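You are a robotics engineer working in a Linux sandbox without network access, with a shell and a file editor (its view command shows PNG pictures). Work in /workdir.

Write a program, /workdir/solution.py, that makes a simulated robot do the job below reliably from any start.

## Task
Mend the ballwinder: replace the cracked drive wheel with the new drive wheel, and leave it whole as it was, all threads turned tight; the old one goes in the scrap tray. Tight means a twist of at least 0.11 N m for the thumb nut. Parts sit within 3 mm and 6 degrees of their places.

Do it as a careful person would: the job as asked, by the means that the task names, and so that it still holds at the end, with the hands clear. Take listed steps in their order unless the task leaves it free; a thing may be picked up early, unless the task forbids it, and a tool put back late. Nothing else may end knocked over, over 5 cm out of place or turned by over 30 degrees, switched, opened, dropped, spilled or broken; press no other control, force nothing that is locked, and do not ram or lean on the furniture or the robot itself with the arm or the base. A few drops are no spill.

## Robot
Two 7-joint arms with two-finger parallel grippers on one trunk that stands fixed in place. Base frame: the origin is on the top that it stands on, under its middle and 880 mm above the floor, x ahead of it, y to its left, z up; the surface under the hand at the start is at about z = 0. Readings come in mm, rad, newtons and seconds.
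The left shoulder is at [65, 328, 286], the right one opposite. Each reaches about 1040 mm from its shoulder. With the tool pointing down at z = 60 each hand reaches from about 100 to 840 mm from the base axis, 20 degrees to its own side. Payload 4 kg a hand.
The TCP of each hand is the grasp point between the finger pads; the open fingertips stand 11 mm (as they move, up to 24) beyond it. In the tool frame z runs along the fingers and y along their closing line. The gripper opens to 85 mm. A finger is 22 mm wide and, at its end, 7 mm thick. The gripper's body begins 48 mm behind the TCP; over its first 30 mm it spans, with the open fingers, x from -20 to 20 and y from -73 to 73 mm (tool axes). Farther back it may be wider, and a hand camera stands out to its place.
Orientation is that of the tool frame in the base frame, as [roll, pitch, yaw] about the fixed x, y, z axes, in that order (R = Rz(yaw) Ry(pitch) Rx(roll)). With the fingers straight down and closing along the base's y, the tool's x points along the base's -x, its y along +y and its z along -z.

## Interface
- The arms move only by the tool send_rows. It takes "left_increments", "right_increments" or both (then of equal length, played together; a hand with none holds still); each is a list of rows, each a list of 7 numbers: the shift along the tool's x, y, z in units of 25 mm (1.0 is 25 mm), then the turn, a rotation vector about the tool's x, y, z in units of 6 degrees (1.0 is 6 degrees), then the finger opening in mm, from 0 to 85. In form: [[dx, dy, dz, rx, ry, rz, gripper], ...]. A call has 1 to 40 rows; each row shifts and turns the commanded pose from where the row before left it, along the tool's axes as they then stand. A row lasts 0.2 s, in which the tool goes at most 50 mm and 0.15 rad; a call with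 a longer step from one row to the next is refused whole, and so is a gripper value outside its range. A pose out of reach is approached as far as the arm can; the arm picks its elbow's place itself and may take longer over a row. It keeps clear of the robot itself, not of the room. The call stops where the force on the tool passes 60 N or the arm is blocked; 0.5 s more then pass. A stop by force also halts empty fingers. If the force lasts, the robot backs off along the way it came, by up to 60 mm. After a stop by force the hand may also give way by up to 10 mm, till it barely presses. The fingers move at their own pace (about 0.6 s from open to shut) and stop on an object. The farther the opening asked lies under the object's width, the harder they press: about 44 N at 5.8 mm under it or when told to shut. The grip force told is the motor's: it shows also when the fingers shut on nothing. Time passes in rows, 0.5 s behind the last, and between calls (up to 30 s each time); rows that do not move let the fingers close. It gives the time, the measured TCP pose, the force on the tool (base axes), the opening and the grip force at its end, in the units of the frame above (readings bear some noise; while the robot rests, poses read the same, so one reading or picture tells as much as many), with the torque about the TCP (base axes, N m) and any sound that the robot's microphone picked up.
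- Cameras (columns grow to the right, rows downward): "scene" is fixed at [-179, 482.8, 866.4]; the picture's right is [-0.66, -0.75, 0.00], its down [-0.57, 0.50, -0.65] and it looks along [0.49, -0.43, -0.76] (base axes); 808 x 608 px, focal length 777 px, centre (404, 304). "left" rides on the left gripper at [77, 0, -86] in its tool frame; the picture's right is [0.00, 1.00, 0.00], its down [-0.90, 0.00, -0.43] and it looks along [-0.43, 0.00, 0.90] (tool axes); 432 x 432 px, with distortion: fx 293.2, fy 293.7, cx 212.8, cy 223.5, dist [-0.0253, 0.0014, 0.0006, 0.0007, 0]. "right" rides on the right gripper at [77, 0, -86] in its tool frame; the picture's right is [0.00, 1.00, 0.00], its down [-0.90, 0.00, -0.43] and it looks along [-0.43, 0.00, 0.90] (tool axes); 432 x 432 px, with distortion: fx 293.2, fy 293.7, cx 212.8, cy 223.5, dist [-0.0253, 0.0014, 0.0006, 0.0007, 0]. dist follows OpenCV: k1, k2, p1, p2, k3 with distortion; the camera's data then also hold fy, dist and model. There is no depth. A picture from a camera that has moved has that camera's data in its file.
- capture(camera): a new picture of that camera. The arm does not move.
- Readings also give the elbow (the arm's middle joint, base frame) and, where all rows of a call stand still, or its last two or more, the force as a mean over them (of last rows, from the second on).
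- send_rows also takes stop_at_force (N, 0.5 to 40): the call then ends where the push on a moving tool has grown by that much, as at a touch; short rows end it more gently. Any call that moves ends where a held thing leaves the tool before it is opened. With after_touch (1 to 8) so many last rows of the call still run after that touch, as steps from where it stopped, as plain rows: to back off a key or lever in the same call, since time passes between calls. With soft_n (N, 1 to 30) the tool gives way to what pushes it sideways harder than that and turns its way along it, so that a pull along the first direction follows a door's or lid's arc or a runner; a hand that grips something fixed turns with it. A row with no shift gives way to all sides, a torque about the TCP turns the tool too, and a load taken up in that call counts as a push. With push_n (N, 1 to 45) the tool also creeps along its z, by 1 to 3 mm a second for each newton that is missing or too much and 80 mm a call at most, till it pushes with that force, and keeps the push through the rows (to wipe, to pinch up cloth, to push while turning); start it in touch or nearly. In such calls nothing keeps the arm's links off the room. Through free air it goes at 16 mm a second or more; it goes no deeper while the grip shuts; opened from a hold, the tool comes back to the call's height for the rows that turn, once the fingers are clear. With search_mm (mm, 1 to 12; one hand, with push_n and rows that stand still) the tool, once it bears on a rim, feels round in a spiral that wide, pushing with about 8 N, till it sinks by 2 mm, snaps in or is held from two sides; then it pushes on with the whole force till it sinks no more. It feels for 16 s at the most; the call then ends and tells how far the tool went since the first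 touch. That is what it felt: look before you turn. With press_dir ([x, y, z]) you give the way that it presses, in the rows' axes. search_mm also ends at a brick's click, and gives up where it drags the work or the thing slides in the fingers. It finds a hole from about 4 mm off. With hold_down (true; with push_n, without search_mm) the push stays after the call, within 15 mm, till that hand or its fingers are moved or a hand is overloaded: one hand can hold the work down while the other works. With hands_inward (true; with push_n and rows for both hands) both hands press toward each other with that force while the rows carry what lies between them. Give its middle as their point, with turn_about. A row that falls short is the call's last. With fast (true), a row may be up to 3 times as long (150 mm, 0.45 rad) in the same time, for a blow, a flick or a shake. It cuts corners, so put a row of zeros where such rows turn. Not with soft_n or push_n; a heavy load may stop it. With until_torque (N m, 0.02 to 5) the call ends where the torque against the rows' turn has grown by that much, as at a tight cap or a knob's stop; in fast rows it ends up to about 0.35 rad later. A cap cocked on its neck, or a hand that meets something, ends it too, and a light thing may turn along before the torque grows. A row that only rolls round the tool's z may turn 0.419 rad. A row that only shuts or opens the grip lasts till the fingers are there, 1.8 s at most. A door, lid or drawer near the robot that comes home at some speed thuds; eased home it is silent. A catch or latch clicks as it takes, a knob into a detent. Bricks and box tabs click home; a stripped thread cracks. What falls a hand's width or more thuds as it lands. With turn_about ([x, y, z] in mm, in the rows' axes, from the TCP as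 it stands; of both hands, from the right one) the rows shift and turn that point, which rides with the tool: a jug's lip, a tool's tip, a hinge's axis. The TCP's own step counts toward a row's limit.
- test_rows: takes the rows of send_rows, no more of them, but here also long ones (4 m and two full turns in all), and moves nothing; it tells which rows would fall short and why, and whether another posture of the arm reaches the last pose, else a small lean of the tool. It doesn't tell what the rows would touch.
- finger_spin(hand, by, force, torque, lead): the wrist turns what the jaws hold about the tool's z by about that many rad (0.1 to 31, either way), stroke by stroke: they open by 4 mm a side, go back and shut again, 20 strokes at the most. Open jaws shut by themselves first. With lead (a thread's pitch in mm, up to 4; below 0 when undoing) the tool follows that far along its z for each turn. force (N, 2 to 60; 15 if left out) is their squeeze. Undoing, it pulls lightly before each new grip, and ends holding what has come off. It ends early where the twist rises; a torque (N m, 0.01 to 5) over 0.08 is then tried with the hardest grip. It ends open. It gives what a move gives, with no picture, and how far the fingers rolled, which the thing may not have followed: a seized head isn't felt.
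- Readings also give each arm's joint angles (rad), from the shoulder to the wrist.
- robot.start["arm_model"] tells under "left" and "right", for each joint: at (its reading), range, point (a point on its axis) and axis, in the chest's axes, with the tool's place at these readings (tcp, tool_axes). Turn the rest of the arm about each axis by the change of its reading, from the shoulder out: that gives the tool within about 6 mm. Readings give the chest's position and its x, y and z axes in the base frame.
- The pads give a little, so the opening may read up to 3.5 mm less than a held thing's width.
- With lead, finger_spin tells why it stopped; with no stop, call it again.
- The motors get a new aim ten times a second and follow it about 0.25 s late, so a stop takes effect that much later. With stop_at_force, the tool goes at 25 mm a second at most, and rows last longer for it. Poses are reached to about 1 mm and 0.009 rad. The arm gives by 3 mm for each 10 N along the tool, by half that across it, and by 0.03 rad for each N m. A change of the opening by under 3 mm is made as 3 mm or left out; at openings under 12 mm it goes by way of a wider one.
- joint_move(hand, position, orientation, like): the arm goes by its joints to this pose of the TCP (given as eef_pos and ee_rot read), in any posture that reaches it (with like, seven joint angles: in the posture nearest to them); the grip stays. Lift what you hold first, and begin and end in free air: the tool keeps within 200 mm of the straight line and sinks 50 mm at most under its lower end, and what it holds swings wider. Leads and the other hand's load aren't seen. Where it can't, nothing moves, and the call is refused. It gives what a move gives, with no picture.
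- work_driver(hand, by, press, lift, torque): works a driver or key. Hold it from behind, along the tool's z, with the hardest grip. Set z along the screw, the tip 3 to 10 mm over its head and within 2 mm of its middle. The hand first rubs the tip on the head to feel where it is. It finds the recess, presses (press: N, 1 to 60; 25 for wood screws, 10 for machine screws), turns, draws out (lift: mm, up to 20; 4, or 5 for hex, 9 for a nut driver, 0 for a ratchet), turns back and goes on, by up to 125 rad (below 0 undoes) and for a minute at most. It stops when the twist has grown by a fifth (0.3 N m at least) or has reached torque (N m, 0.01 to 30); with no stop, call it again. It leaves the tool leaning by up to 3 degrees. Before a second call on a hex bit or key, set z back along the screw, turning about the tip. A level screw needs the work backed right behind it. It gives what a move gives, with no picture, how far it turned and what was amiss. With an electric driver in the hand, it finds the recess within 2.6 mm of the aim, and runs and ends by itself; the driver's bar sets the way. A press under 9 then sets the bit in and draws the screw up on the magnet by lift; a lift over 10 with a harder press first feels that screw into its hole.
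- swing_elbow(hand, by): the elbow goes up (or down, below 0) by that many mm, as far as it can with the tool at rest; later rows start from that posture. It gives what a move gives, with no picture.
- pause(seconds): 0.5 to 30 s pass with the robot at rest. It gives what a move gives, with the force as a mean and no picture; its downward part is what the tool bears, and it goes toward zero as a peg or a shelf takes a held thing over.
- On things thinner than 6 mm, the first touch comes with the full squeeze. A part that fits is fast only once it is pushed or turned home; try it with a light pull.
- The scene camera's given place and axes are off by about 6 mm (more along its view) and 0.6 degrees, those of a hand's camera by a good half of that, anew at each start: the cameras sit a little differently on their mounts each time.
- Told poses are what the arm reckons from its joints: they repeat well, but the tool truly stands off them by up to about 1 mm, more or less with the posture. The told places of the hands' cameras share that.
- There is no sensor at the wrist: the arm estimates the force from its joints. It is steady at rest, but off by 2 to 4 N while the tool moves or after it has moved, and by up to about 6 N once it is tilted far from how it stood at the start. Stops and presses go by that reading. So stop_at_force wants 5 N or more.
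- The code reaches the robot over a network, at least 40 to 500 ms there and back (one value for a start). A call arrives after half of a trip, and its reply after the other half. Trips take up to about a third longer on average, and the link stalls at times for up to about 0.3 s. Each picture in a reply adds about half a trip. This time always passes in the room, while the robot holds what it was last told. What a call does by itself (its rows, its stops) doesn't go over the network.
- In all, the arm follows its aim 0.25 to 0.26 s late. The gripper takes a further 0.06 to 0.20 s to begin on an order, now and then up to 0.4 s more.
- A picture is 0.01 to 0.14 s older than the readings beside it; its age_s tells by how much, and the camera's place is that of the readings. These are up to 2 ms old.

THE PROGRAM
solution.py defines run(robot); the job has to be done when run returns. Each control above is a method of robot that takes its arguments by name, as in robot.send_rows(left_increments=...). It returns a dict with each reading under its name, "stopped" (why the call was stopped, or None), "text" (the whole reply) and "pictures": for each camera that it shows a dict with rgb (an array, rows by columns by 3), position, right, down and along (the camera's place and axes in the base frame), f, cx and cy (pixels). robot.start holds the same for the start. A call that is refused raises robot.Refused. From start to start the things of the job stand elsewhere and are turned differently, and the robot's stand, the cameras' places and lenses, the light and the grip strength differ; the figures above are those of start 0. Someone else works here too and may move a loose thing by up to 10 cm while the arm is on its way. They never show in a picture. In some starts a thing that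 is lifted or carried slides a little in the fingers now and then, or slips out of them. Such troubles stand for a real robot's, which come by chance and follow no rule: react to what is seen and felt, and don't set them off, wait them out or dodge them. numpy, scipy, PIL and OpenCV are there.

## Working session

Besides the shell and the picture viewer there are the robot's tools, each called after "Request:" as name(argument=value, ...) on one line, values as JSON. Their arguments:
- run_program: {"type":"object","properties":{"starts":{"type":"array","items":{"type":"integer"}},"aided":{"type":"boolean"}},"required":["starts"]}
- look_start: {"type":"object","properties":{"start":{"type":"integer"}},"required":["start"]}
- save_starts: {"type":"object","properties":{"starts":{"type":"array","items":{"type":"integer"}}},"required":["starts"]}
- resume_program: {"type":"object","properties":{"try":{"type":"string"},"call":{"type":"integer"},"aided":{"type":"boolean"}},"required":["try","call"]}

Start 0 reads:
time: 0.0
left_eef_pos: [418.2, 347.8, 307.6]
left_ee_rot: [3.14, 0.002, 3.142]
left_contact_force: [0.0, 0.0, 0.0]
left_ft_torque: [0.0, 0.0, 0.0]
left_gripper_width: 85.3
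left_gripper_force: 0.0
left_joint angles: [2.002, -0.595, 1.454, 1.742, 0.595, 1.494, 2.519]
left_elbow: [166.2, 534.9, 638.0]
right_eef_pos: [376.1, 5.3, 333.9]
right_ee_rot: [3.14, 0.0, -3.14]
right_contact_force: [0.0, 0.0, 0.0]
right_ft_torque: [0.0, 0.0, 0.0]
right_gripper_width: 85.3
right_gripper_force: 0.1
right_joint angles: [0.808, 0.36, -0.003, 1.326, 0.0, 1.456, 2.33]
right_elbow: [166.1, -225.9, 680.0]
chest position: [-0.0, -0.0, 285.7]
chest axes: [[1.0, 0.0004, 0.0], [-0.0004, 1.0, 0.0], [0.0, 0.0, 1.0]]
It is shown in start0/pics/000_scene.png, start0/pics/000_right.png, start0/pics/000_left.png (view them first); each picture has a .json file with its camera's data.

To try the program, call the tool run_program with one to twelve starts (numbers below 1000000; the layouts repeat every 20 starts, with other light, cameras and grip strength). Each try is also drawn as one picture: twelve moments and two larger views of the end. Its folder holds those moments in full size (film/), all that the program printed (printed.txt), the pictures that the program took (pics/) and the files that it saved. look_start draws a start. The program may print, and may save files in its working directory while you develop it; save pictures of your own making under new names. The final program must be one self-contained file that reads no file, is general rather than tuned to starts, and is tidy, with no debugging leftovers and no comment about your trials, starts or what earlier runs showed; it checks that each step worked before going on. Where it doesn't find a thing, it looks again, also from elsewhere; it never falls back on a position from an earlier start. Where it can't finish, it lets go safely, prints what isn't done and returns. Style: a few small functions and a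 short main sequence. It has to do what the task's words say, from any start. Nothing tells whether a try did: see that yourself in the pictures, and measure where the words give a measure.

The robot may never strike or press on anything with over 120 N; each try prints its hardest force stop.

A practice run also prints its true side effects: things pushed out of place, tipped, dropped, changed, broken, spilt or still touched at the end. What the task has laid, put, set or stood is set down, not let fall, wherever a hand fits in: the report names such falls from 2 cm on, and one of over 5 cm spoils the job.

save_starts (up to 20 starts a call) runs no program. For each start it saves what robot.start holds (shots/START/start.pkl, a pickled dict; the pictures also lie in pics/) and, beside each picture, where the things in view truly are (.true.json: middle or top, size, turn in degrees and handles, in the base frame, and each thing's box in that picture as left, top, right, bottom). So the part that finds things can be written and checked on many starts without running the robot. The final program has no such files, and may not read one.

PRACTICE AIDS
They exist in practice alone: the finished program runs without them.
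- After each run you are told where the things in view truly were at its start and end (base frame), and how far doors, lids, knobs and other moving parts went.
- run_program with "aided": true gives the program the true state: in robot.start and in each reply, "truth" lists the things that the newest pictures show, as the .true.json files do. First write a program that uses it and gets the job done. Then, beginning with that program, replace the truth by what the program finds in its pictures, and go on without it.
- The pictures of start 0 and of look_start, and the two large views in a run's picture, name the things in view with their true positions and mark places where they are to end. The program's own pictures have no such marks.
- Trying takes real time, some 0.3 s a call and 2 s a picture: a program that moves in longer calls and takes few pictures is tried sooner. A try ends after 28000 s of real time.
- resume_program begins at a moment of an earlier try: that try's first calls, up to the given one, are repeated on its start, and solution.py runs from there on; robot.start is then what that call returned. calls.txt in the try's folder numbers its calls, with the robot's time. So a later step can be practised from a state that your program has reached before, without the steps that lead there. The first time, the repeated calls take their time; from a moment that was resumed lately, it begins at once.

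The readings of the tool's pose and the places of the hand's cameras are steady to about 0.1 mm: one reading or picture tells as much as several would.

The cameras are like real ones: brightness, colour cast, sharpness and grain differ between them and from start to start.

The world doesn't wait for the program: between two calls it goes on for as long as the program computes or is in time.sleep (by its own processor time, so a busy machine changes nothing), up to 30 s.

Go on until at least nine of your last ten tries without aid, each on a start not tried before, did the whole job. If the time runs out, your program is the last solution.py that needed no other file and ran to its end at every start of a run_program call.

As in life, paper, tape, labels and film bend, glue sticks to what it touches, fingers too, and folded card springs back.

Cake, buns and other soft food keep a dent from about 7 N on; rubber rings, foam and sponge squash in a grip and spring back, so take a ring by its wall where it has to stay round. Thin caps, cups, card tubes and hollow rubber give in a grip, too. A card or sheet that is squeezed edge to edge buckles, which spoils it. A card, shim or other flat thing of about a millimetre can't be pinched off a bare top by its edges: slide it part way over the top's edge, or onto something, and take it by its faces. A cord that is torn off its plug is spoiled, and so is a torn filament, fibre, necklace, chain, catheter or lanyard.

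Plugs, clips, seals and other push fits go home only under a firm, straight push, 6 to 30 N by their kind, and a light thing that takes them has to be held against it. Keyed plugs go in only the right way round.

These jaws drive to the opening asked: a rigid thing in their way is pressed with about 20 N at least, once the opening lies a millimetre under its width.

```bash
cd /workdir; ls -laR . | head -50; cat start0/pics/*.json; nproc; python3 -V
```

```text
.:
total 16
drwxr-xr-x  4 agent agent 4096 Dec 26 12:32 .
drwxr-xr-x 22 root  root  4096 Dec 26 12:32 ..
drwxr-xr-x  2 agent agent 4096 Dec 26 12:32 pics
drwxr-xr-x  3 agent agent 4096 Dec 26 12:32 start0

./pics:
total 8
drwxr-xr-x 2 agent agent 4096 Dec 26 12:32 .
drwxr-xr-x 4 agent agent 4096 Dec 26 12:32 ..

./start0:
total 12
drwxr-xr-x 3 agent agent 4096 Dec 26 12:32 .
drwxr-xr-x 4 agent agent 4096 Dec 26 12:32 ..
drwxr-xr-x 2 agent agent 4096 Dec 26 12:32 pics

./start0/pics:
total 1212
drwxr-xr-x 2 agent agent   4096 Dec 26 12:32 .
drwxr-xr-x 3 agent agent   4096 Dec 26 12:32 ..
-rw-r--r-- 1 agent agent    270 Jan  1  1970 000_left.json
-rw-r--r-- 1 agent agent 269615 Jan  1  1970 000_left.png
-rw-r--r-- 1 agent agent    265 Jan  1  1970 000_right.json
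-rw-r--r-- 1 agent agent 245752 Jan  1  1970 000_right.png
-rw-r--r-- 1 agent agent    195 Jan  1  1970 000_scene.json
-rw-r--r-- 1 agent agent 701397 Jan  1  1970 000_scene.png
{"position": [342.1, 349.1, 393.7], "right": [0.0018, 1.0, 0.0014], "down": [0.9021, -0.0022, 0.4314], "along": [0.4314, 0.0004, -0.9021], "f": 293.2, "cx": 212.8, "cy": 223.5, "fy": 293.7, "dist": [-0.0253, 0.0014, 0.0006, 0.0007, 0], "model": "radial", "age_s": 0.026}{"position": [298.5, 4.2, 421.5], "right": [0.0, 1.0, 0.0008], "down": [0.9032, -0.0004, 0.4292], "along": [0.4292, 0.0006, -0.9032], "f": 293.2, "cx": 212.8, "cy": 223.5, "fy": 293.7, "dist": [-0.0253, 0.0014, 0.0006, 0.0007, 0], "model": "radial", "age_s": 0.039}{"position": [-179.0, 482.8, 866.4], "right": [-0.656, -0.7548, 0.0], "down": [-0.5722, 0.4972, -0.6522], "along": [0.4923, -0.4278, -0.758], "f": 777.3, "cx": 404.0, "cy": 304.0, "age_s": 0.044}2
Python 3.13.15
```

View /workdir/start0/pics/000_scene.png

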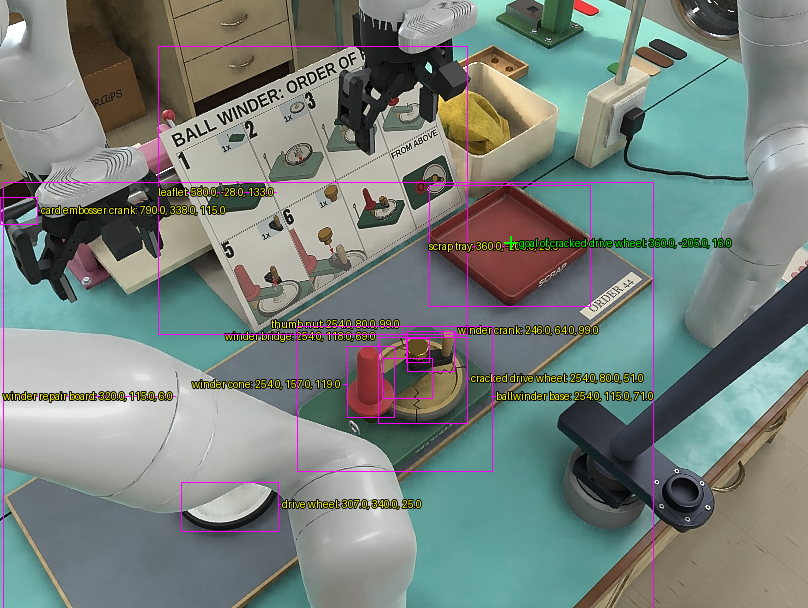

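View /workdir/start0/pics/000_right.png

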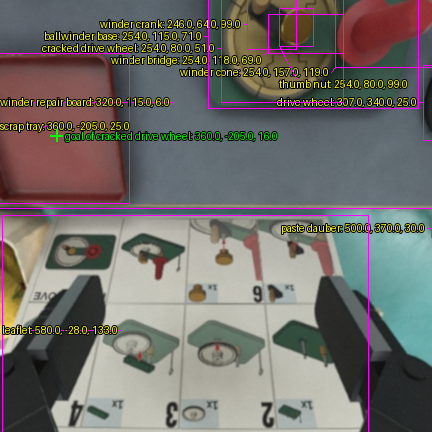

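View /workdir/start0/pics/000_left.png

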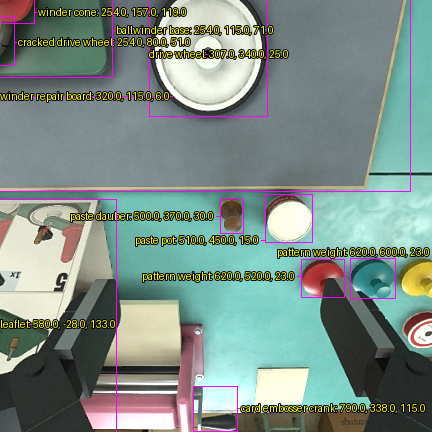

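Request:
save_starts(starts=[0,1,2,3,4,5,6,7,8,9,10,11,12,13,14,15,16,17,18,19])

```text
shots/0: start.pkl, pics/000_scene.true.json, pics/000_right.true.json, pics/000_left.true.json
shots/1: start.pkl, pics/000_scene.true.json, pics/000_right.true.json, pics/000_left.true.json
shots/2: start.pkl, pics/000_scene.true.json, pics/000_right.true.json, pics/000_left.true.json
shots/3: start.pkl, pics/000_scene.true.json, pics/000_right.true.json, pics/000_left.true.json
shots/4: start.pkl, pics/000_scene.true.json, pics/000_right.true.json, pics/000_left.true.json
shots/5: start.pkl, pics/000_scene.true.json, pics/000_right.true.json, pics/000_left.true.json
shots/6: start.pkl, pics/000_scene.true.json, pics/000_right.true.json, pics/000_left.true.json
shots/7: start.pkl, pics/000_scene.true.json, pics/000_right.true.json, pics/000_left.true.json
shots/8: start.pkl, pics/000_scene.true.json, pics/000_right.true.json, pics/000_left.true.json
shots/9: start.pkl, pics/000_scene.true.json, pics/000_right.true.json, pics/000_left.true.json
shots/10: start.pkl, pics/000_scene.true.json, pics/000_right.true.json, pics/000_left.true.json
shots/11: start.pkl, pics/000_scene.true.json, pics/000_right.true.json, pics/000_left.true.json
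shots/12: start.pkl, pics/000_scene.true.json, pics/000_right.true.json, pics/000_left.true.json
shots/13: start.pkl, pics/000_scene.true.json, pics/000_right.true.json, pics/000_left.true.json
shots/14: start.pkl, pics/000_scene.true.json, pics/000_right.true.json, pics/000_left.true.json
shots/15: start.pkl, pics/000_scene.true.json, pics/000_right.true.json, pics/000_left.true.json
shots/16: start.pkl, pics/000_scene.true.json, pics/000_right.true.json, pics/000_left.true.json
shots/17: start.pkl, pics/000_scene.true.json, pics/000_right.true.json, pics/000_left.true.json
shots/18: start.pkl, pics/000_scene.true.json, pics/000_right.true.json, pics/000_left.true.json
shots/19: start.pkl, pics/000_scene.true.json, pics/000_right.true.json, pics/000_left.true.json
```

```bash
cd /workdir; ls -R shots | head -40; cat shots/0/pics/*scene*.true.json
```

```text
shots:
0
1
10
11
12
13
14
15
16
17
18
19
2
3
4
5
6
7
8
9

shots/0:
pics
start.pkl

shots/0/pics:
000_left.json
000_left.png
000_left.true.json
000_right.json
000_right.png
000_right.true.json
000_scene.json
000_scene.png
000_scene.true.json

shots/1:
pics
start.pkl
{"time_s": 0.0, "things": [{"name": "drive wheel", "centre": [307.0, 340.0, 25.0], "size": [130.0, 130.0, 26.0], "yaw": -8.0, "tilt": 0, "foot_top_z": [12.0, 38.0], "box": [181, 482, 278, 531]}, {"name": "winder bridge", "centre": [254.0, 118.0, 69.0], "size": [113.0, 32.0, 10.0], "yaw": -90.0, "tilt": 0, "foot_top_z": [64.0, 74.0], "box": [382, 358, 432, 398]}, {"name": "winder crank", "centre": [246.0, 64.0, 99.0], "size": [58.0, 24.0, 50.0], "yaw": -120.0, "tilt": 3, "foot_top_z": [73.0, 126.0], "box": [407, 331, 454, 371]}, {"name": "winder cone", "centre": [254.0, 157.0, 119.0], "size": [58.0, 55.0, 90.0], "yaw": -90.0, "tilt": 0, "foot_top_z": [74.0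, 164.0], "box": [347, 346, 394, 417]}, {"name": "thumb nut", "centre": [254.0, 80.0, 99.0], "size": [28.0, 28.0, 23.0], "yaw": -90.0, "tilt": 0, "foot_top_z": [87.0, 110.0], "box": [406, 338, 429, 362]}, {"name": "cracked drive wheel", "centre": [254.0, 80.0, 51.0], "size": [130.0, 130.0, 26.0], "yaw": -90.0, "tilt": 0, "foot_top_z": [38.0, 64.0], "box": [378, 337, 467, 423]}, {"name": "scrap tray", "top": [360.0, -205.0, 16.0], "size": [168.0, 168.0], "yaw": -90.0}, {"name": "paste dauber", "centre": [500.0, 370.0, 30.0], "size": [32.0, 32.0, 59.0], "yaw": 90.0, "tilt": 0, "foot_top_z": [0.0, 59.0]}, {"name": "leaflet", "centre": [580.0, -28.0, 133.0], "size": [420.0, 193.0, 265.0], "yaw": -90.0, "tilt": 0, "foot_top_z": [0.0, 265.0], "box": [158, 46, 467, 334]}, {"name": "paste pot", "centre": [510.0, 450.0, 15.0], "size": [62.0, 62.0, 29.0], "yaw": -90.0, "tilt": 0, "foot_top_z": [0.0, 29.0]}, {"name": "winder repair board", "centre": [320.0, 115.0, 6.0], "size": [880.0, 296.0, 12.0], "yaw": -90.0, "tilt": 0, "foot_top_z": [0.0, 12.0], "box": [3, 182, 653, 608]}, {"name": "ballwinder base", "centre": [254.0, 115.0, 71.0], "size": [230.0, 144.0, 119.0], "yaw": -90.0, "tilt": 0, "foot_top_z": [12.0, 131.0], "box": [297, 326, 492, 471]}, {"name": "scrap tray", "centre": [360.0, -205.0, 25.0], "size": [180.0, 180.0, 26.0], "yaw": -90.0, "tilt": 0, "foot_top_z": [12.0, 38.0], "box": [429, 185, 590, 306]}, {"name": "pattern weight", "centre": [620.0, 520.0, 23.0], "size": [66.0, 66.0, 45.0], "yaw": 90.0, "tilt": 0, "foot_top_z": [0.0, 45.0]}, {"name": "card embosser crank", "centre": [790.0, 338.0, 115.0], "handles": [[790.0, 356.0, 130.0]], "moves": "turns", "axis": [0.0, -1.0, 0.0], "pivot": [790.0, 310.0, 85.0], "now": 0.0, "shut_open": [0.0, 360.0], "box": [0, 197, 37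, 224]}, {"name": "pattern weight", "centre": [620.0, 600.0, 23.0], "size": [66.0, 66.0, 45.0], "yaw": 90.0, "tilt": 0, "foot_top_z": [0.0, 45.0]}]}
```

```bash
cd /workdir; cat > summ.py <<'E'
import json,pickle
for s in range(20):
    t=json.load(open(f'shots/{s}/pics/000_scene.true.json'))['things']
    st=pickle.load(open(f'shots/{s}/start.pkl','rb'))
    print('==',s,st['left_eef_pos'],st['right_eef_pos'],st['pictures']['scene']['position'], st['chest position'] if 'chest position' in st else '')
    for x in t:
        if any(k in x['name'] for k in['wheel','winder','nut','scrap','leaflet']) and 'centre' in x:
            print('  ',x['name'].ljust(22),x['centre'],x.get('size'),x.get('yaw'),x.get('tilt'),x.get('foot_top_z'))
E
python3 summ.py | head -120; python3 -c "
import pickle
st=pickle.load(open('shots/0/start.pkl','rb'))
for k,v in st.items():
    if k!='pictures': print(k,repr(v)[:1500])
print({k:{a:b for a,b in v.items() if a!='rgb'} for k,v in st['pictures'].items()})
"
```

```text
== 0 [418.2, 347.8, 307.6] [376.1, 5.3, 333.9] [-179.   482.8  866.4] [-0.0, -0.0, 285.7]
   drive wheel            [307.0, 340.0, 25.0] [130.0, 130.0, 26.0] -8.0 0 [12.0, 38.0]
   winder bridge          [254.0, 118.0, 69.0] [113.0, 32.0, 10.0] -90.0 0 [64.0, 74.0]
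   winder crank           [246.0, 64.0, 99.0] [58.0, 24.0, 50.0] -120.0 3 [73.0, 126.0]
   winder cone            [254.0, 157.0, 119.0] [58.0, 55.0, 90.0] -90.0 0 [74.0, 164.0]
   thumb nut              [254.0, 80.0, 99.0] [28.0, 28.0, 23.0] -90.0 0 [87.0, 110.0]
   cracked drive wheel    [254.0, 80.0, 51.0] [130.0, 130.0, 26.0] -90.0 0 [38.0, 64.0]
   leaflet                [580.0, -28.0, 133.0] [420.0, 193.0, 265.0] -90.0 0 [0.0, 265.0]
   winder repair board    [320.0, 115.0, 6.0] [880.0, 296.0, 12.0] -90.0 0 [0.0, 12.0]
   ballwinder base        [254.0, 115.0, 71.0] [230.0, 144.0, 119.0] -90.0 0 [12.0, 131.0]
   scrap tray             [360.0, -205.0, 25.0] [180.0, 180.0, 26.0] -90.0 0 [12.0, 38.0]
== 1 [402.5, 479.5, 364.8] [375.1, 24.5, 357.7] [-121.2 -337.2  903.2] [0.0, -0.0, 285.9]
   drive wheel            [266.0, 378.0, 25.0] [130.0, 130.0, 26.0] 161.0 0 [12.0, 38.0]
   winder bridge          [204.0, 168.0, 69.0] [113.0, 32.0, 10.0] -90.0 0 [64.0, 74.0]
   winder crank           [196.0, 114.0, 99.0] [58.0, 24.0, 50.0] -120.0 3 [73.0, 126.0]
   winder cone            [204.0, 207.0, 119.0] [58.0, 55.0, 90.0] -90.0 0 [74.0, 164.0]
   thumb nut              [204.0, 130.0, 99.0] [28.0, 28.0, 23.0] -90.0 0 [87.0, 110.0]
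   cracked drive wheel    [204.0, 130.0, 51.0] [130.0, 130.0, 26.0] -90.0 0 [38.0, 64.0]
   leaflet                [536.0, 30.0, 133.0] [420.0, 193.0, 265.0] -88.0 0 [0.0, 265.0]
   scrap tray             [310.0, -155.0, 25.0] [180.0, 180.0, 26.0] -90.0 0 [12.0, 38.0]
   winder repair board    [270.0, 165.0, 6.0] [880.0, 296.0, 12.0] -90.0 0 [0.0, 12.0]
   ballwinder base        [204.0, 165.0, 71.0] [230.0, 144.0, 119.0] -90.0 0 [12.0, 131.0]
== 2 [438.5, 138.9, 289.7] [496.5, -360.6, 299.1] [-269.4  771.7 1023.9] [-0.1, 0.0, 285.8]
   drive wheel            [348.0, 255.0, 25.0] [130.0, 130.0, 26.0] -34.0 0 [12.0, 38.0]
   winder bridge          [254.0, -32.0, 69.0] [113.0, 32.0, 10.0] -90.0 0 [64.0, 74.0]
   winder crank           [246.0, -86.0, 99.0] [58.0, 24.0, 50.0] -120.0 3 [73.0, 126.0]
   winder cone            [254.0, 7.0, 119.0] [58.0, 55.0, 90.0] -90.0 0 [74.0, 164.0]
   thumb nut              [254.0, -70.0, 99.0] [28.0, 28.0, 23.0] -90.0 0 [87.0, 110.0]
   cracked drive wheel    [254.0, -70.0, 51.0] [130.0, 130.0, 26.0] -90.0 0 [38.0, 64.0]
   leaflet                [580.0, -178.0, 133.0] [420.0, 193.0, 265.0] -90.0 0 [0.0, 265.0]
   scrap tray             [360.0, -355.0, 25.0] [180.0, 180.0, 26.0] -90.0 0 [12.0, 38.0]
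   winder repair board    [320.0, -35.0, 6.0] [880.0, 296.0, 12.0] -90.0 0 [0.0, 12.0]
== 3 [426.3, 172.1, 375.0] [426.3, -172.7, 368.5] [-319.   664.3 1088.9] [-0.1, -0.0, 285.9]
   drive wheel            [275.0, 257.0, 25.0] [130.0, 130.0, 26.0] -153.0 0 [12.0, 38.0]
   winder bridge          [254.0, 18.0, 69.0] [113.0, 32.0, 10.0] -90.0 0 [64.0, 74.0]
   winder crank           [246.0, -36.0, 99.0] [58.0, 24.0, 50.0] -120.0 3 [73.0, 126.0]
   winder cone            [254.0, 57.0, 119.0] [58.0, 55.0, 90.0] -90.0 0 [74.0, 164.0]
   thumb nut              [254.0, -20.0, 99.0] [28.0, 28.0, 23.0] -90.0 0 [87.0, 110.0]
   cracked drive wheel    [254.0, -20.0, 51.0] [130.0, 130.0, 26.0] -90.0 0 [38.0, 64.0]
   leaflet                [580.0, -128.0, 133.0] [420.0, 193.0, 265.0] -90.0 0 [0.0, 265.0]
   scrap tray             [360.0, -305.0, 25.0] [180.0, 180.0, 26.0] -90.0 0 [12.0, 38.0]
   winder repair board    [320.0, 15.0, 6.0] [880.0, 296.0, 12.0] -90.0 0 [0.0, 12.0]
   ballwinder base        [254.0, 15.0, 71.0] [230.0, 144.0, 119.0] -90.0 0 [12.0, 131.0]
== 4 [369.3, 274.0, 323.3] [442.5, -123.9, 310.0] [-412.2 -802.9  874.7] [0.2, -0.0, 285.8]
   drive wheel            [322.0, 293.0, 25.0] [130.0, 130.0, 26.0] -49.0 0 [12.0, 38.0]
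   winder bridge          [254.0, 68.0, 69.0] [113.0, 32.0, 10.0] -90.0 0 [64.0, 74.0]
   winder crank           [246.0, 14.0, 99.0] [58.0, 24.0, 50.0] -120.0 3 [73.0, 126.0]
   winder cone            [254.0, 107.0, 119.0] [58.0, 55.0, 90.0] -90.0 0 [74.0, 164.0]
   thumb nut              [254.0, 30.0, 99.0] [28.0, 28.0, 23.0] -90.0 0 [87.0, 110.0]
   cracked drive wheel    [254.0, 30.0, 51.0] [130.0, 130.0, 26.0] -90.0 0 [38.0, 64.0]
   leaflet                [580.0, -78.0, 133.0] [420.0, 193.0, 265.0] -90.0 0 [0.0, 265.0]
   scrap tray             [360.0, -255.0, 25.0] [180.0, 180.0, 26.0] -90.0 0 [12.0, 38.0]
   winder repair board    [320.0, 65.0, 6.0] [880.0, 296.0, 12.0] -90.0 0 [0.0, 12.0]
   ballwinder base        [254.0, 65.0, 71.0] [230.0, 144.0, 119.0] -90.0 0 [12.0, 131.0]
== 5 [393.2, 238.6, 295.0] [364.4, -91.9, 354.2] [-107.3  648.6  793.2] [-0.1, -0.0, 285.8]
   drive wheel            [233.0, 310.0, 25.0] [130.0, 130.0, 26.0] 147.0 0 [12.0, 38.0]
   winder bridge          [204.0, 68.0, 69.0] [113.0, 32.0, 10.0] -90.0 0 [64.0, 74.0]
   winder crank           [196.0, 14.0, 99.0] [58.0, 24.0, 50.0] -120.0 3 [73.0, 126.0]
   winder cone            [204.0, 107.0, 119.0] [58.0, 55.0, 90.0] -90.0 0 [74.0, 164.0]
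   thumb nut              [204.0, 30.0, 99.0] [28.0, 28.0, 23.0] -90.0 0 [87.0, 110.0]
   cracked drive wheel    [204.0, 30.0, 51.0] [130.0, 130.0, 26.0] -90.0 0 [38.0, 64.0]
   leaflet                [530.0, -78.0, 133.0] [420.0, 193.0, 265.0] -90.0 0 [0.0, 265.0]
   winder repair board    [270.0, 65.0, 6.0] [880.0, 296.0, 12.0] -90.0 0 [0.0, 12.0]
   ballwinder base        [204.0, 65.0, 71.0] [230.0, 144.0, 119.0] -90.0 0 [12.0, 131.0]
   scrap tray             [310.0, -255.0, 25.0] [180.0, 180.0, 26.0] -90.0 0 [12.0, 38.0]
== 6 [373.2, 268.9, 376.6] [367.9, -79.5, 365.7] [ -489.5 -1188.1  1052.2] [0.0, 0.0, 285.8]
   drive wheel            [359.0, 313.0, 25.0] [130.0, 130.0, 26.0] 139.0 0 [12.0, 38.0]
   winder bridge          [254.0, 68.0, 69.0] [113.0, 32.0, 10.0] -90.0 0 [64.0, 74.0]
   winder crank           [246.0, 14.0, 99.0] [58.0, 24.0, 50.0] -120.0 3 [73.0, 126.0]
   winder cone            [254.0, 107.0, 119.0] [58.0, 55.0, 90.0] -90.0 0 [74.0, 164.0]
   thumb nut              [254.0, 30.0, 99.0] [28.0, 28.0, 23.0] -90.0 0 [87.0, 110.0]
   cracked drive wheel    [254.0, 30.0, 51.0] [130.0, 130.0, 26.0] -90.0 0 [38.0, 64.0]
   leaflet                [580.0, -78.0, 133.0] [420.0, 193.0, 265.0] -90.0 0 [0.0, 265.0]
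   ballwinder base        [254.0, 65.0, 71.0] [230.0, 144.0, 119.0] -90.0 0 [12.0, 131.0]
   scrap tray             [360.0, -255.0, 25.0] [180.0, 180.0, 26.0] -90.0 0 [12.0, 38.0]
   winder repair board    [320.0, 65.0, 6.0] [880.0, 296.0, 12.0] -90.0 0 [0.0, 12.0]
== 7 [454.0, 72.7, 379.5] [434.1, -327.0, 283.8] [-315.4  721.2 1045.8] [0.0, -0.1, 286.0]
   drive wheel            [324.0, 273.0, 25.0] [130.0, 130.0, 26.0] -104.0 0 [12.0, 38.0]
   winder bridge          [254.0, -32.0, 69.0] [113.0, 32.0, 10.0] -90.0 0 [64.0, 74.0]
   winder crank           [246.0, -86.0, 99.0] [58.0, 24.0, 50.0] -120.0 3 [73.0, 126.0]
   winder cone            [254.0, 7.0, 119.0] [58.0, 55.0, 90.0] -90.0 0 [74.0, 164.0]
   thumb nut              [254.0, -70.0, 99.0] [28.0, 28.0, 23.0] -90.0 0 [87.0, 110.0]
   cracked drive wheel    [254.0, -70.0, 51.0] [130.0, 130.0, 26.0] -90.0 0 [38.0, 64.0]
   scrap tray             [360.0, -355.0, 25.0] [180.0, 180.0, 26.0] -90.0 0 [12.0, 38.0]
   leaflet                [594.0, -173.0, 133.0] [420.0, 193.0, 265.0] -93.0 0 [0.0, 265.0]
   winder repair board    [320.0, -35.0, 6.0] [880.0, 296.0, 12.0] -90.0 0 [0.0, 12.0]
   ballwinder base        [254.0, -35.0, 71.0] [230.0, 144.0, 119.0] -90.0 0 [12.0, 131.0]
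== 8 [374.7, 266.8, 371.2] [447.2, -106.6, 298.8] [-404.4  715.1  967.4] [0.0, 0.0, 285.8]
   drive wheel            [279.0, 265.0, 25.0] [130.0, 130.0, 26.0] 7.0 0 [12.0, 38.0]
   winder bridge          [254.0, 68.0, 69.0] [113.0, 32.0, 10.0] -90.0 0 [64.0, 74.0]
   winder crank           [246.0, 14.0, 99.0] [58.0, 24.0, 50.0] -120.0 3 [73.0, 126.0]
   winder cone            [254.0, 107.0, 119.0] [58.0, 55.0, 90.0] -90.0 0 [74.0, 164.0]
   thumb nut              [254.0, 30.0, 99.0] [28.0, 28.0, 23.0] -90.0 0 [87.0, 110.0]
   cracked drive wheel    [254.0, 30.0, 51.0] [130.0, 130.0, 26.0] -90.0 0 [38.0, 64.0]
   leaflet                [580.0, -78.0, 133.0] [420.0, 193.0, 265.0] -90.0 0 [0.0, 265.0]
   scrap tray             [360.0, -255.0, 25.0] [180.0, 180.0, 26.0] -90.0 0 [12.0, 38.0]
   winder repair board    [320.0, 65.0, 6.0] [880.0, 296.0, 12.0] -90.0 0 [0.0, 12.0]
   ballwinder base        [254.0, 65.0, 71.0] [230.0, 144.0, 119.0] -90.0 0 [12.0, 131.0]
== 9 [431.5, 158.3, 276.5] [438.2, -139.5, 309.4] [-133.8  556.3  816.1] [0.1, 0.1, 285.7]
   drive wheel            [322.0, 307.0, 25.0] [130.0, 130.0, 26.0] -90.0 0 [12.0, 38.0]
   winder bridge          [254.0, 18.0, 69.0] [113.0, 32.0, 10.0] -90.0 0 [64.0, 74.0]
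   winder crank           [246.0, -36.0, 99.0] [58.0, 24.0, 50.0] -120.0 3 [73.0, 126.0]
   winder cone            [254.0, 57.0, 119.0] [58.0, 55.0, 90.0] -90.0 0 [74.0, 164.0]
   thumb nut              [254.0, -20.0, 99.0] [28.0, 28.0, 23.0] -90.0 0 [87.0, 110.0]
   cracked drive wheel    [254.0, -20.0, 51.0] [130.0, 130.0, 26.0] -90.0 0 [38.0, 64.0]
   leaflet                [580.0, -128.0, 133.0] [420.0, 193.0, 265.0] -90.0 0 [0.0, 265.0]
   winder repair board    [320.0, 15.0, 6.0] [880.0, 296.0, 12.0] -90.0 0 [0.0, 12.0]
   ballwinder base        [254.0, 15.0, 71.0] [230.0, 144.0, 119.0] -90.0 0 [12.0, 131.0]
   scrap tray             [360.0, -305.0, 25.0] [180.0, 180.0, 26.0] -90.0 0 [12.0, 38.0]
== 10 [457.9, 291.8, 350.8] [373.0, -49.8, 312.5] [-181.4  562.3  831.6] [-0.2, -0.0, 285.6]
   drive wheel            [340.0, 354.0, 25.0] [130.0, 130.0, 26.0] 100.0 0 [12.0, 38.0]
   winder bridge          [254.0, 68.0, 69.0] [113.0, 32.0, 10.0] -90.0 0 [64.0, 74.0]
   winder crank           [246.0, 14.0, 99.0] [58.0, 24.0, 50.0] -120.0 3 [73.0, 126.0]
   winder cone            [254.0, 107.0, 119.0] [58.0, 55.0, 90.0] -90.0 0 [74.0, 164.0]
   thumb nut              [254.0, 30.0, 99.0] [28.0, 28.0, 23.0] -90.0 0 [87.0, 110.0]
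   cracked drive wheel    [254.0, 30.0, 51.0] [130.0, 130.0, 26.0] -90.0 0 [38.0, 64.0]
   leaflet                [580.0, -78.0, 133.0] [420.0, 193.0, 265.0] -90.0 0 [0.0, 265.0]
   winder repair board    [320.0, 65.0, 6.0] [880.0, 296.0, 12.0] -90.0 0 [0.0, 12.0]
   ballwinder base        [254.0, 65.0, 71.0] [230.0, 144.0, 119.0] -90.0 0 [12.0, 131.0]
   scrap tray             [360.0, -255.0, 25.0] [180.0, 180.0, 26.0] -90.0 0 [12.0, 38.0]
stopped None
text 'time: 0.0\nleft_eef_pos: [418.2, 347.8, 307.6]\nleft_ee_rot: [3.14, 0.002, 3.142]\nleft_contact_force: [0.0, 0.0, 0.0]\nleft_ft_torque: [0.0, 0.0, 0.0]\nleft_gripper_width: 85.3\nleft_gripper_force: 0.0\nleft_joint angles: [2.002, -0.595, 1.454, 1.742, 0.595, 1.494, 2.519]\nleft_elbow: [166.2, 534.9, 638.0]\nright_eef_pos: [376.1, 5.3, 333.9]\nright_ee_rot: [3.14, 0.0, -3.14]\nright_contact_force: [0.0, 0.0, 0.0]\nright_ft_torque: [0.0, 0.0, 0.0]\nright_gripper_width: 85.3\nright_gripper_force: 0.1\nright_joint angles: [0.808, 0.36, -0.003, 1.326, 0.0, 1.456, 2.33]\nright_elbow: [166.1, -225.9, 680.0]\nchest position: [-0.0, -0.0, 285.7]\nchest axes: [[1.0, 0.0004, 0.0], [-0.0004, 1.0, 0.0], [0.0, 0.0, 1.0]]'
time 0.0
left_eef_pos [418.2, 347.8, 307.6]
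left_ee_rot [3.14, 0.002, 3.142]
left_contact_force [0.0, 0.0, 0.0]
left_ft_torque [0.0, 0.0, 0.0]
left_gripper_width 85.3
left_gripper_force 0.0
left_joint angles [2.002, -0.595, 1.454, 1.742, 0.595, 1.494, 2.519]
left_elbow [166.2, 534.9, 638.0]
right_eef_pos [376.1, 5.3, 333.9]
right_ee_rot [3.14, 0.0, -3.14]
right_contact_force [0.0, 0.0, 0.0]
right_ft_torque [0.0, 0.0, 0.0]
right_gripper_width 85.3
right_gripper_force 0.1
right_joint angles [0.808, 0.36, -0.003, 1.326, 0.0, 1.456, 2.33]
right_elbow [166.1, -225.9, 680.0]
chest position [-0.0, -0.0, 285.7]
chest axes [[1.0, 0.0004, 0.0], [-0.0004, 1.0, 0.0], [0.0, 0.0, 1.0]]
arm_model {'left': {'at': [2.00154, -0.59516, 1.45351, 1.74219, 0.59498, 1.4933, 2.51781], 'range': [[-3.05433, 3.05433], [-2.19911, 2.19911], [-3.05433, 3.05433], [0.03491, 2.53073], [-3.05433, 3.05433], [-2.04204, 2.04204], [-3.05433, 3.05433]], 'point': [[60.0, 330.0, -128.3], [64.9, 327.8, 0.0], [119.9, 432.3, 174.2], [166.3, 535.0, 352.0], [332.1, 409.1, 339.6], [417.8, 347.3, 331.5], [418.0, 347.4, 164.0]], 'axis': [[0.0, 0.0, -1.0], [0.9086, -0.4176, 0.0], [0.2341, 0.5094, 0.8281], [0.4498, 0.6983, -0.5568], [0.8093, -0.5824, -0.0766], [0.5842, 0.8116, 0.0024], [0.002, 0.0015, -1.0]], 'slides': [False, False, False, False, False, False, False], 'tcp': [418.3, 347.6, 22.0], 'tool_axes': [[-1.0, 0.0002, -0.002], [0.0002, 1.0, 0.0015], [0.002, 0.0015, -1.0]]}, 'right': {'at': [0.80826, 0.36006, -0.00419, 1.3261, 0.00052, 1.45526, 2.33071], 'range': [[-3.05433, 3.05433], [-2.19911, 2.19911], [-3.05433, 3.05433], [0.03491, 2.53073], [-3.05433, 3.05433], [-2.04204, 2.04204], [-3.05433, 3.05433]], 'point': [[60.0, -330.0, -128.3], [63.9, -333.7, 0.0], [119.7, -284.5, 196.9], [166.3, -226.5, 393.8], [304.0, -71.9, 369.9], [376.3, 4.7, 357.7], [376.0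, 4.9, 190.2]], 'axis': [[0.0, 0.0, 1.0], [-0.7231, 0.6907, 0.0], [-0.2433, -0.2547, -0.9359], [-0.7258, 0.6879, 0.0015], [-0.6832, -0.7211, 0.1151], [-0.7259, 0.6878, 0.001], [0.0006, -0.0009, 1.0]], 'slides': [False, False, False, False, False, False, False], 'tcp': [376.0, 5.0, 48.2], 'tool_axes': [[-1.0, -0.0014, 0.0006], [-0.0014, 1.0, 0
{'scene': {'position': array([-179. ,  482.8,  866.4]), 'right': array([-0.656 , -0.7548,  0.    ]), 'down': array([-0.5722,  0.4972, -0.6522]), 'along': array([ 0.4923, -0.4278, -0.758 ]), 'f': 777.3, 'cx': 404.0, 'cy': 304.0, 'age_s': 0.044}, 'right': {'position': array([298.5,   4.2, 421.5]), 'right': array([0.e+00, 1.e+00, 8.e-04]), 'down': array([ 9.032e-01, -4.000e-04,  4.292e-01]), 'along': array([ 4.292e-01,  6.000e-04, -9.032e-01]), 'f': 293.2, 'cx': 212.8, 'cy': 223.5, 'fy': 293.7, 'dist': array([-0.0253,  0.0014,  0.0006,  0.0007,  0.    ]), 'model': 'radial', 'age_s': 0.039}, 'left': {'position': array([342.1, 349.1, 393.7]), 'right': array([0.0018, 1.    , 0.0014]), 'down': array([ 0.9021, -0.0022,  0.4314]), 'along': array([ 4.314e-01,  4.000e-04, -9.021e-01]), 'f': 293.2, 'cx': 212.8, 'cy': 223.5, 'fy': 293.7, 'dist': array([-0.0253,  0.0014,  0.0006,  0.0007,  0.    ]), 'model': 'radial', 'age_s': 0.026}}Exception ignored on flushing sys.stdout:
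BrokenPipeError: [Errno 32] Broken pipe
```

```bash
cd /workdir; mkdir -p my; python3 -c "
from PIL import Image
for k in range(2):
    W=Image.new('RGB',(404*4,304*3))
    for i in range(10):
        W.paste(Image.open(f'shots/{k*10+i}/pics/000_scene.png').resize((404,304)),(404*(i%4),304*(i//4)))
    W.save(f'my/all{k}.png')
im=Image.open('shots/0/pics/000_scene.png')
im.crop((150,40,480,340)).resize((1320,1200),Image.LANCZOS).save('my/leaf.png')
im.crop((290,310,500,480)).resize((1260,1020),Image.LANCZOS).save('my/wind.png')
"
```

```text
(no output)
```

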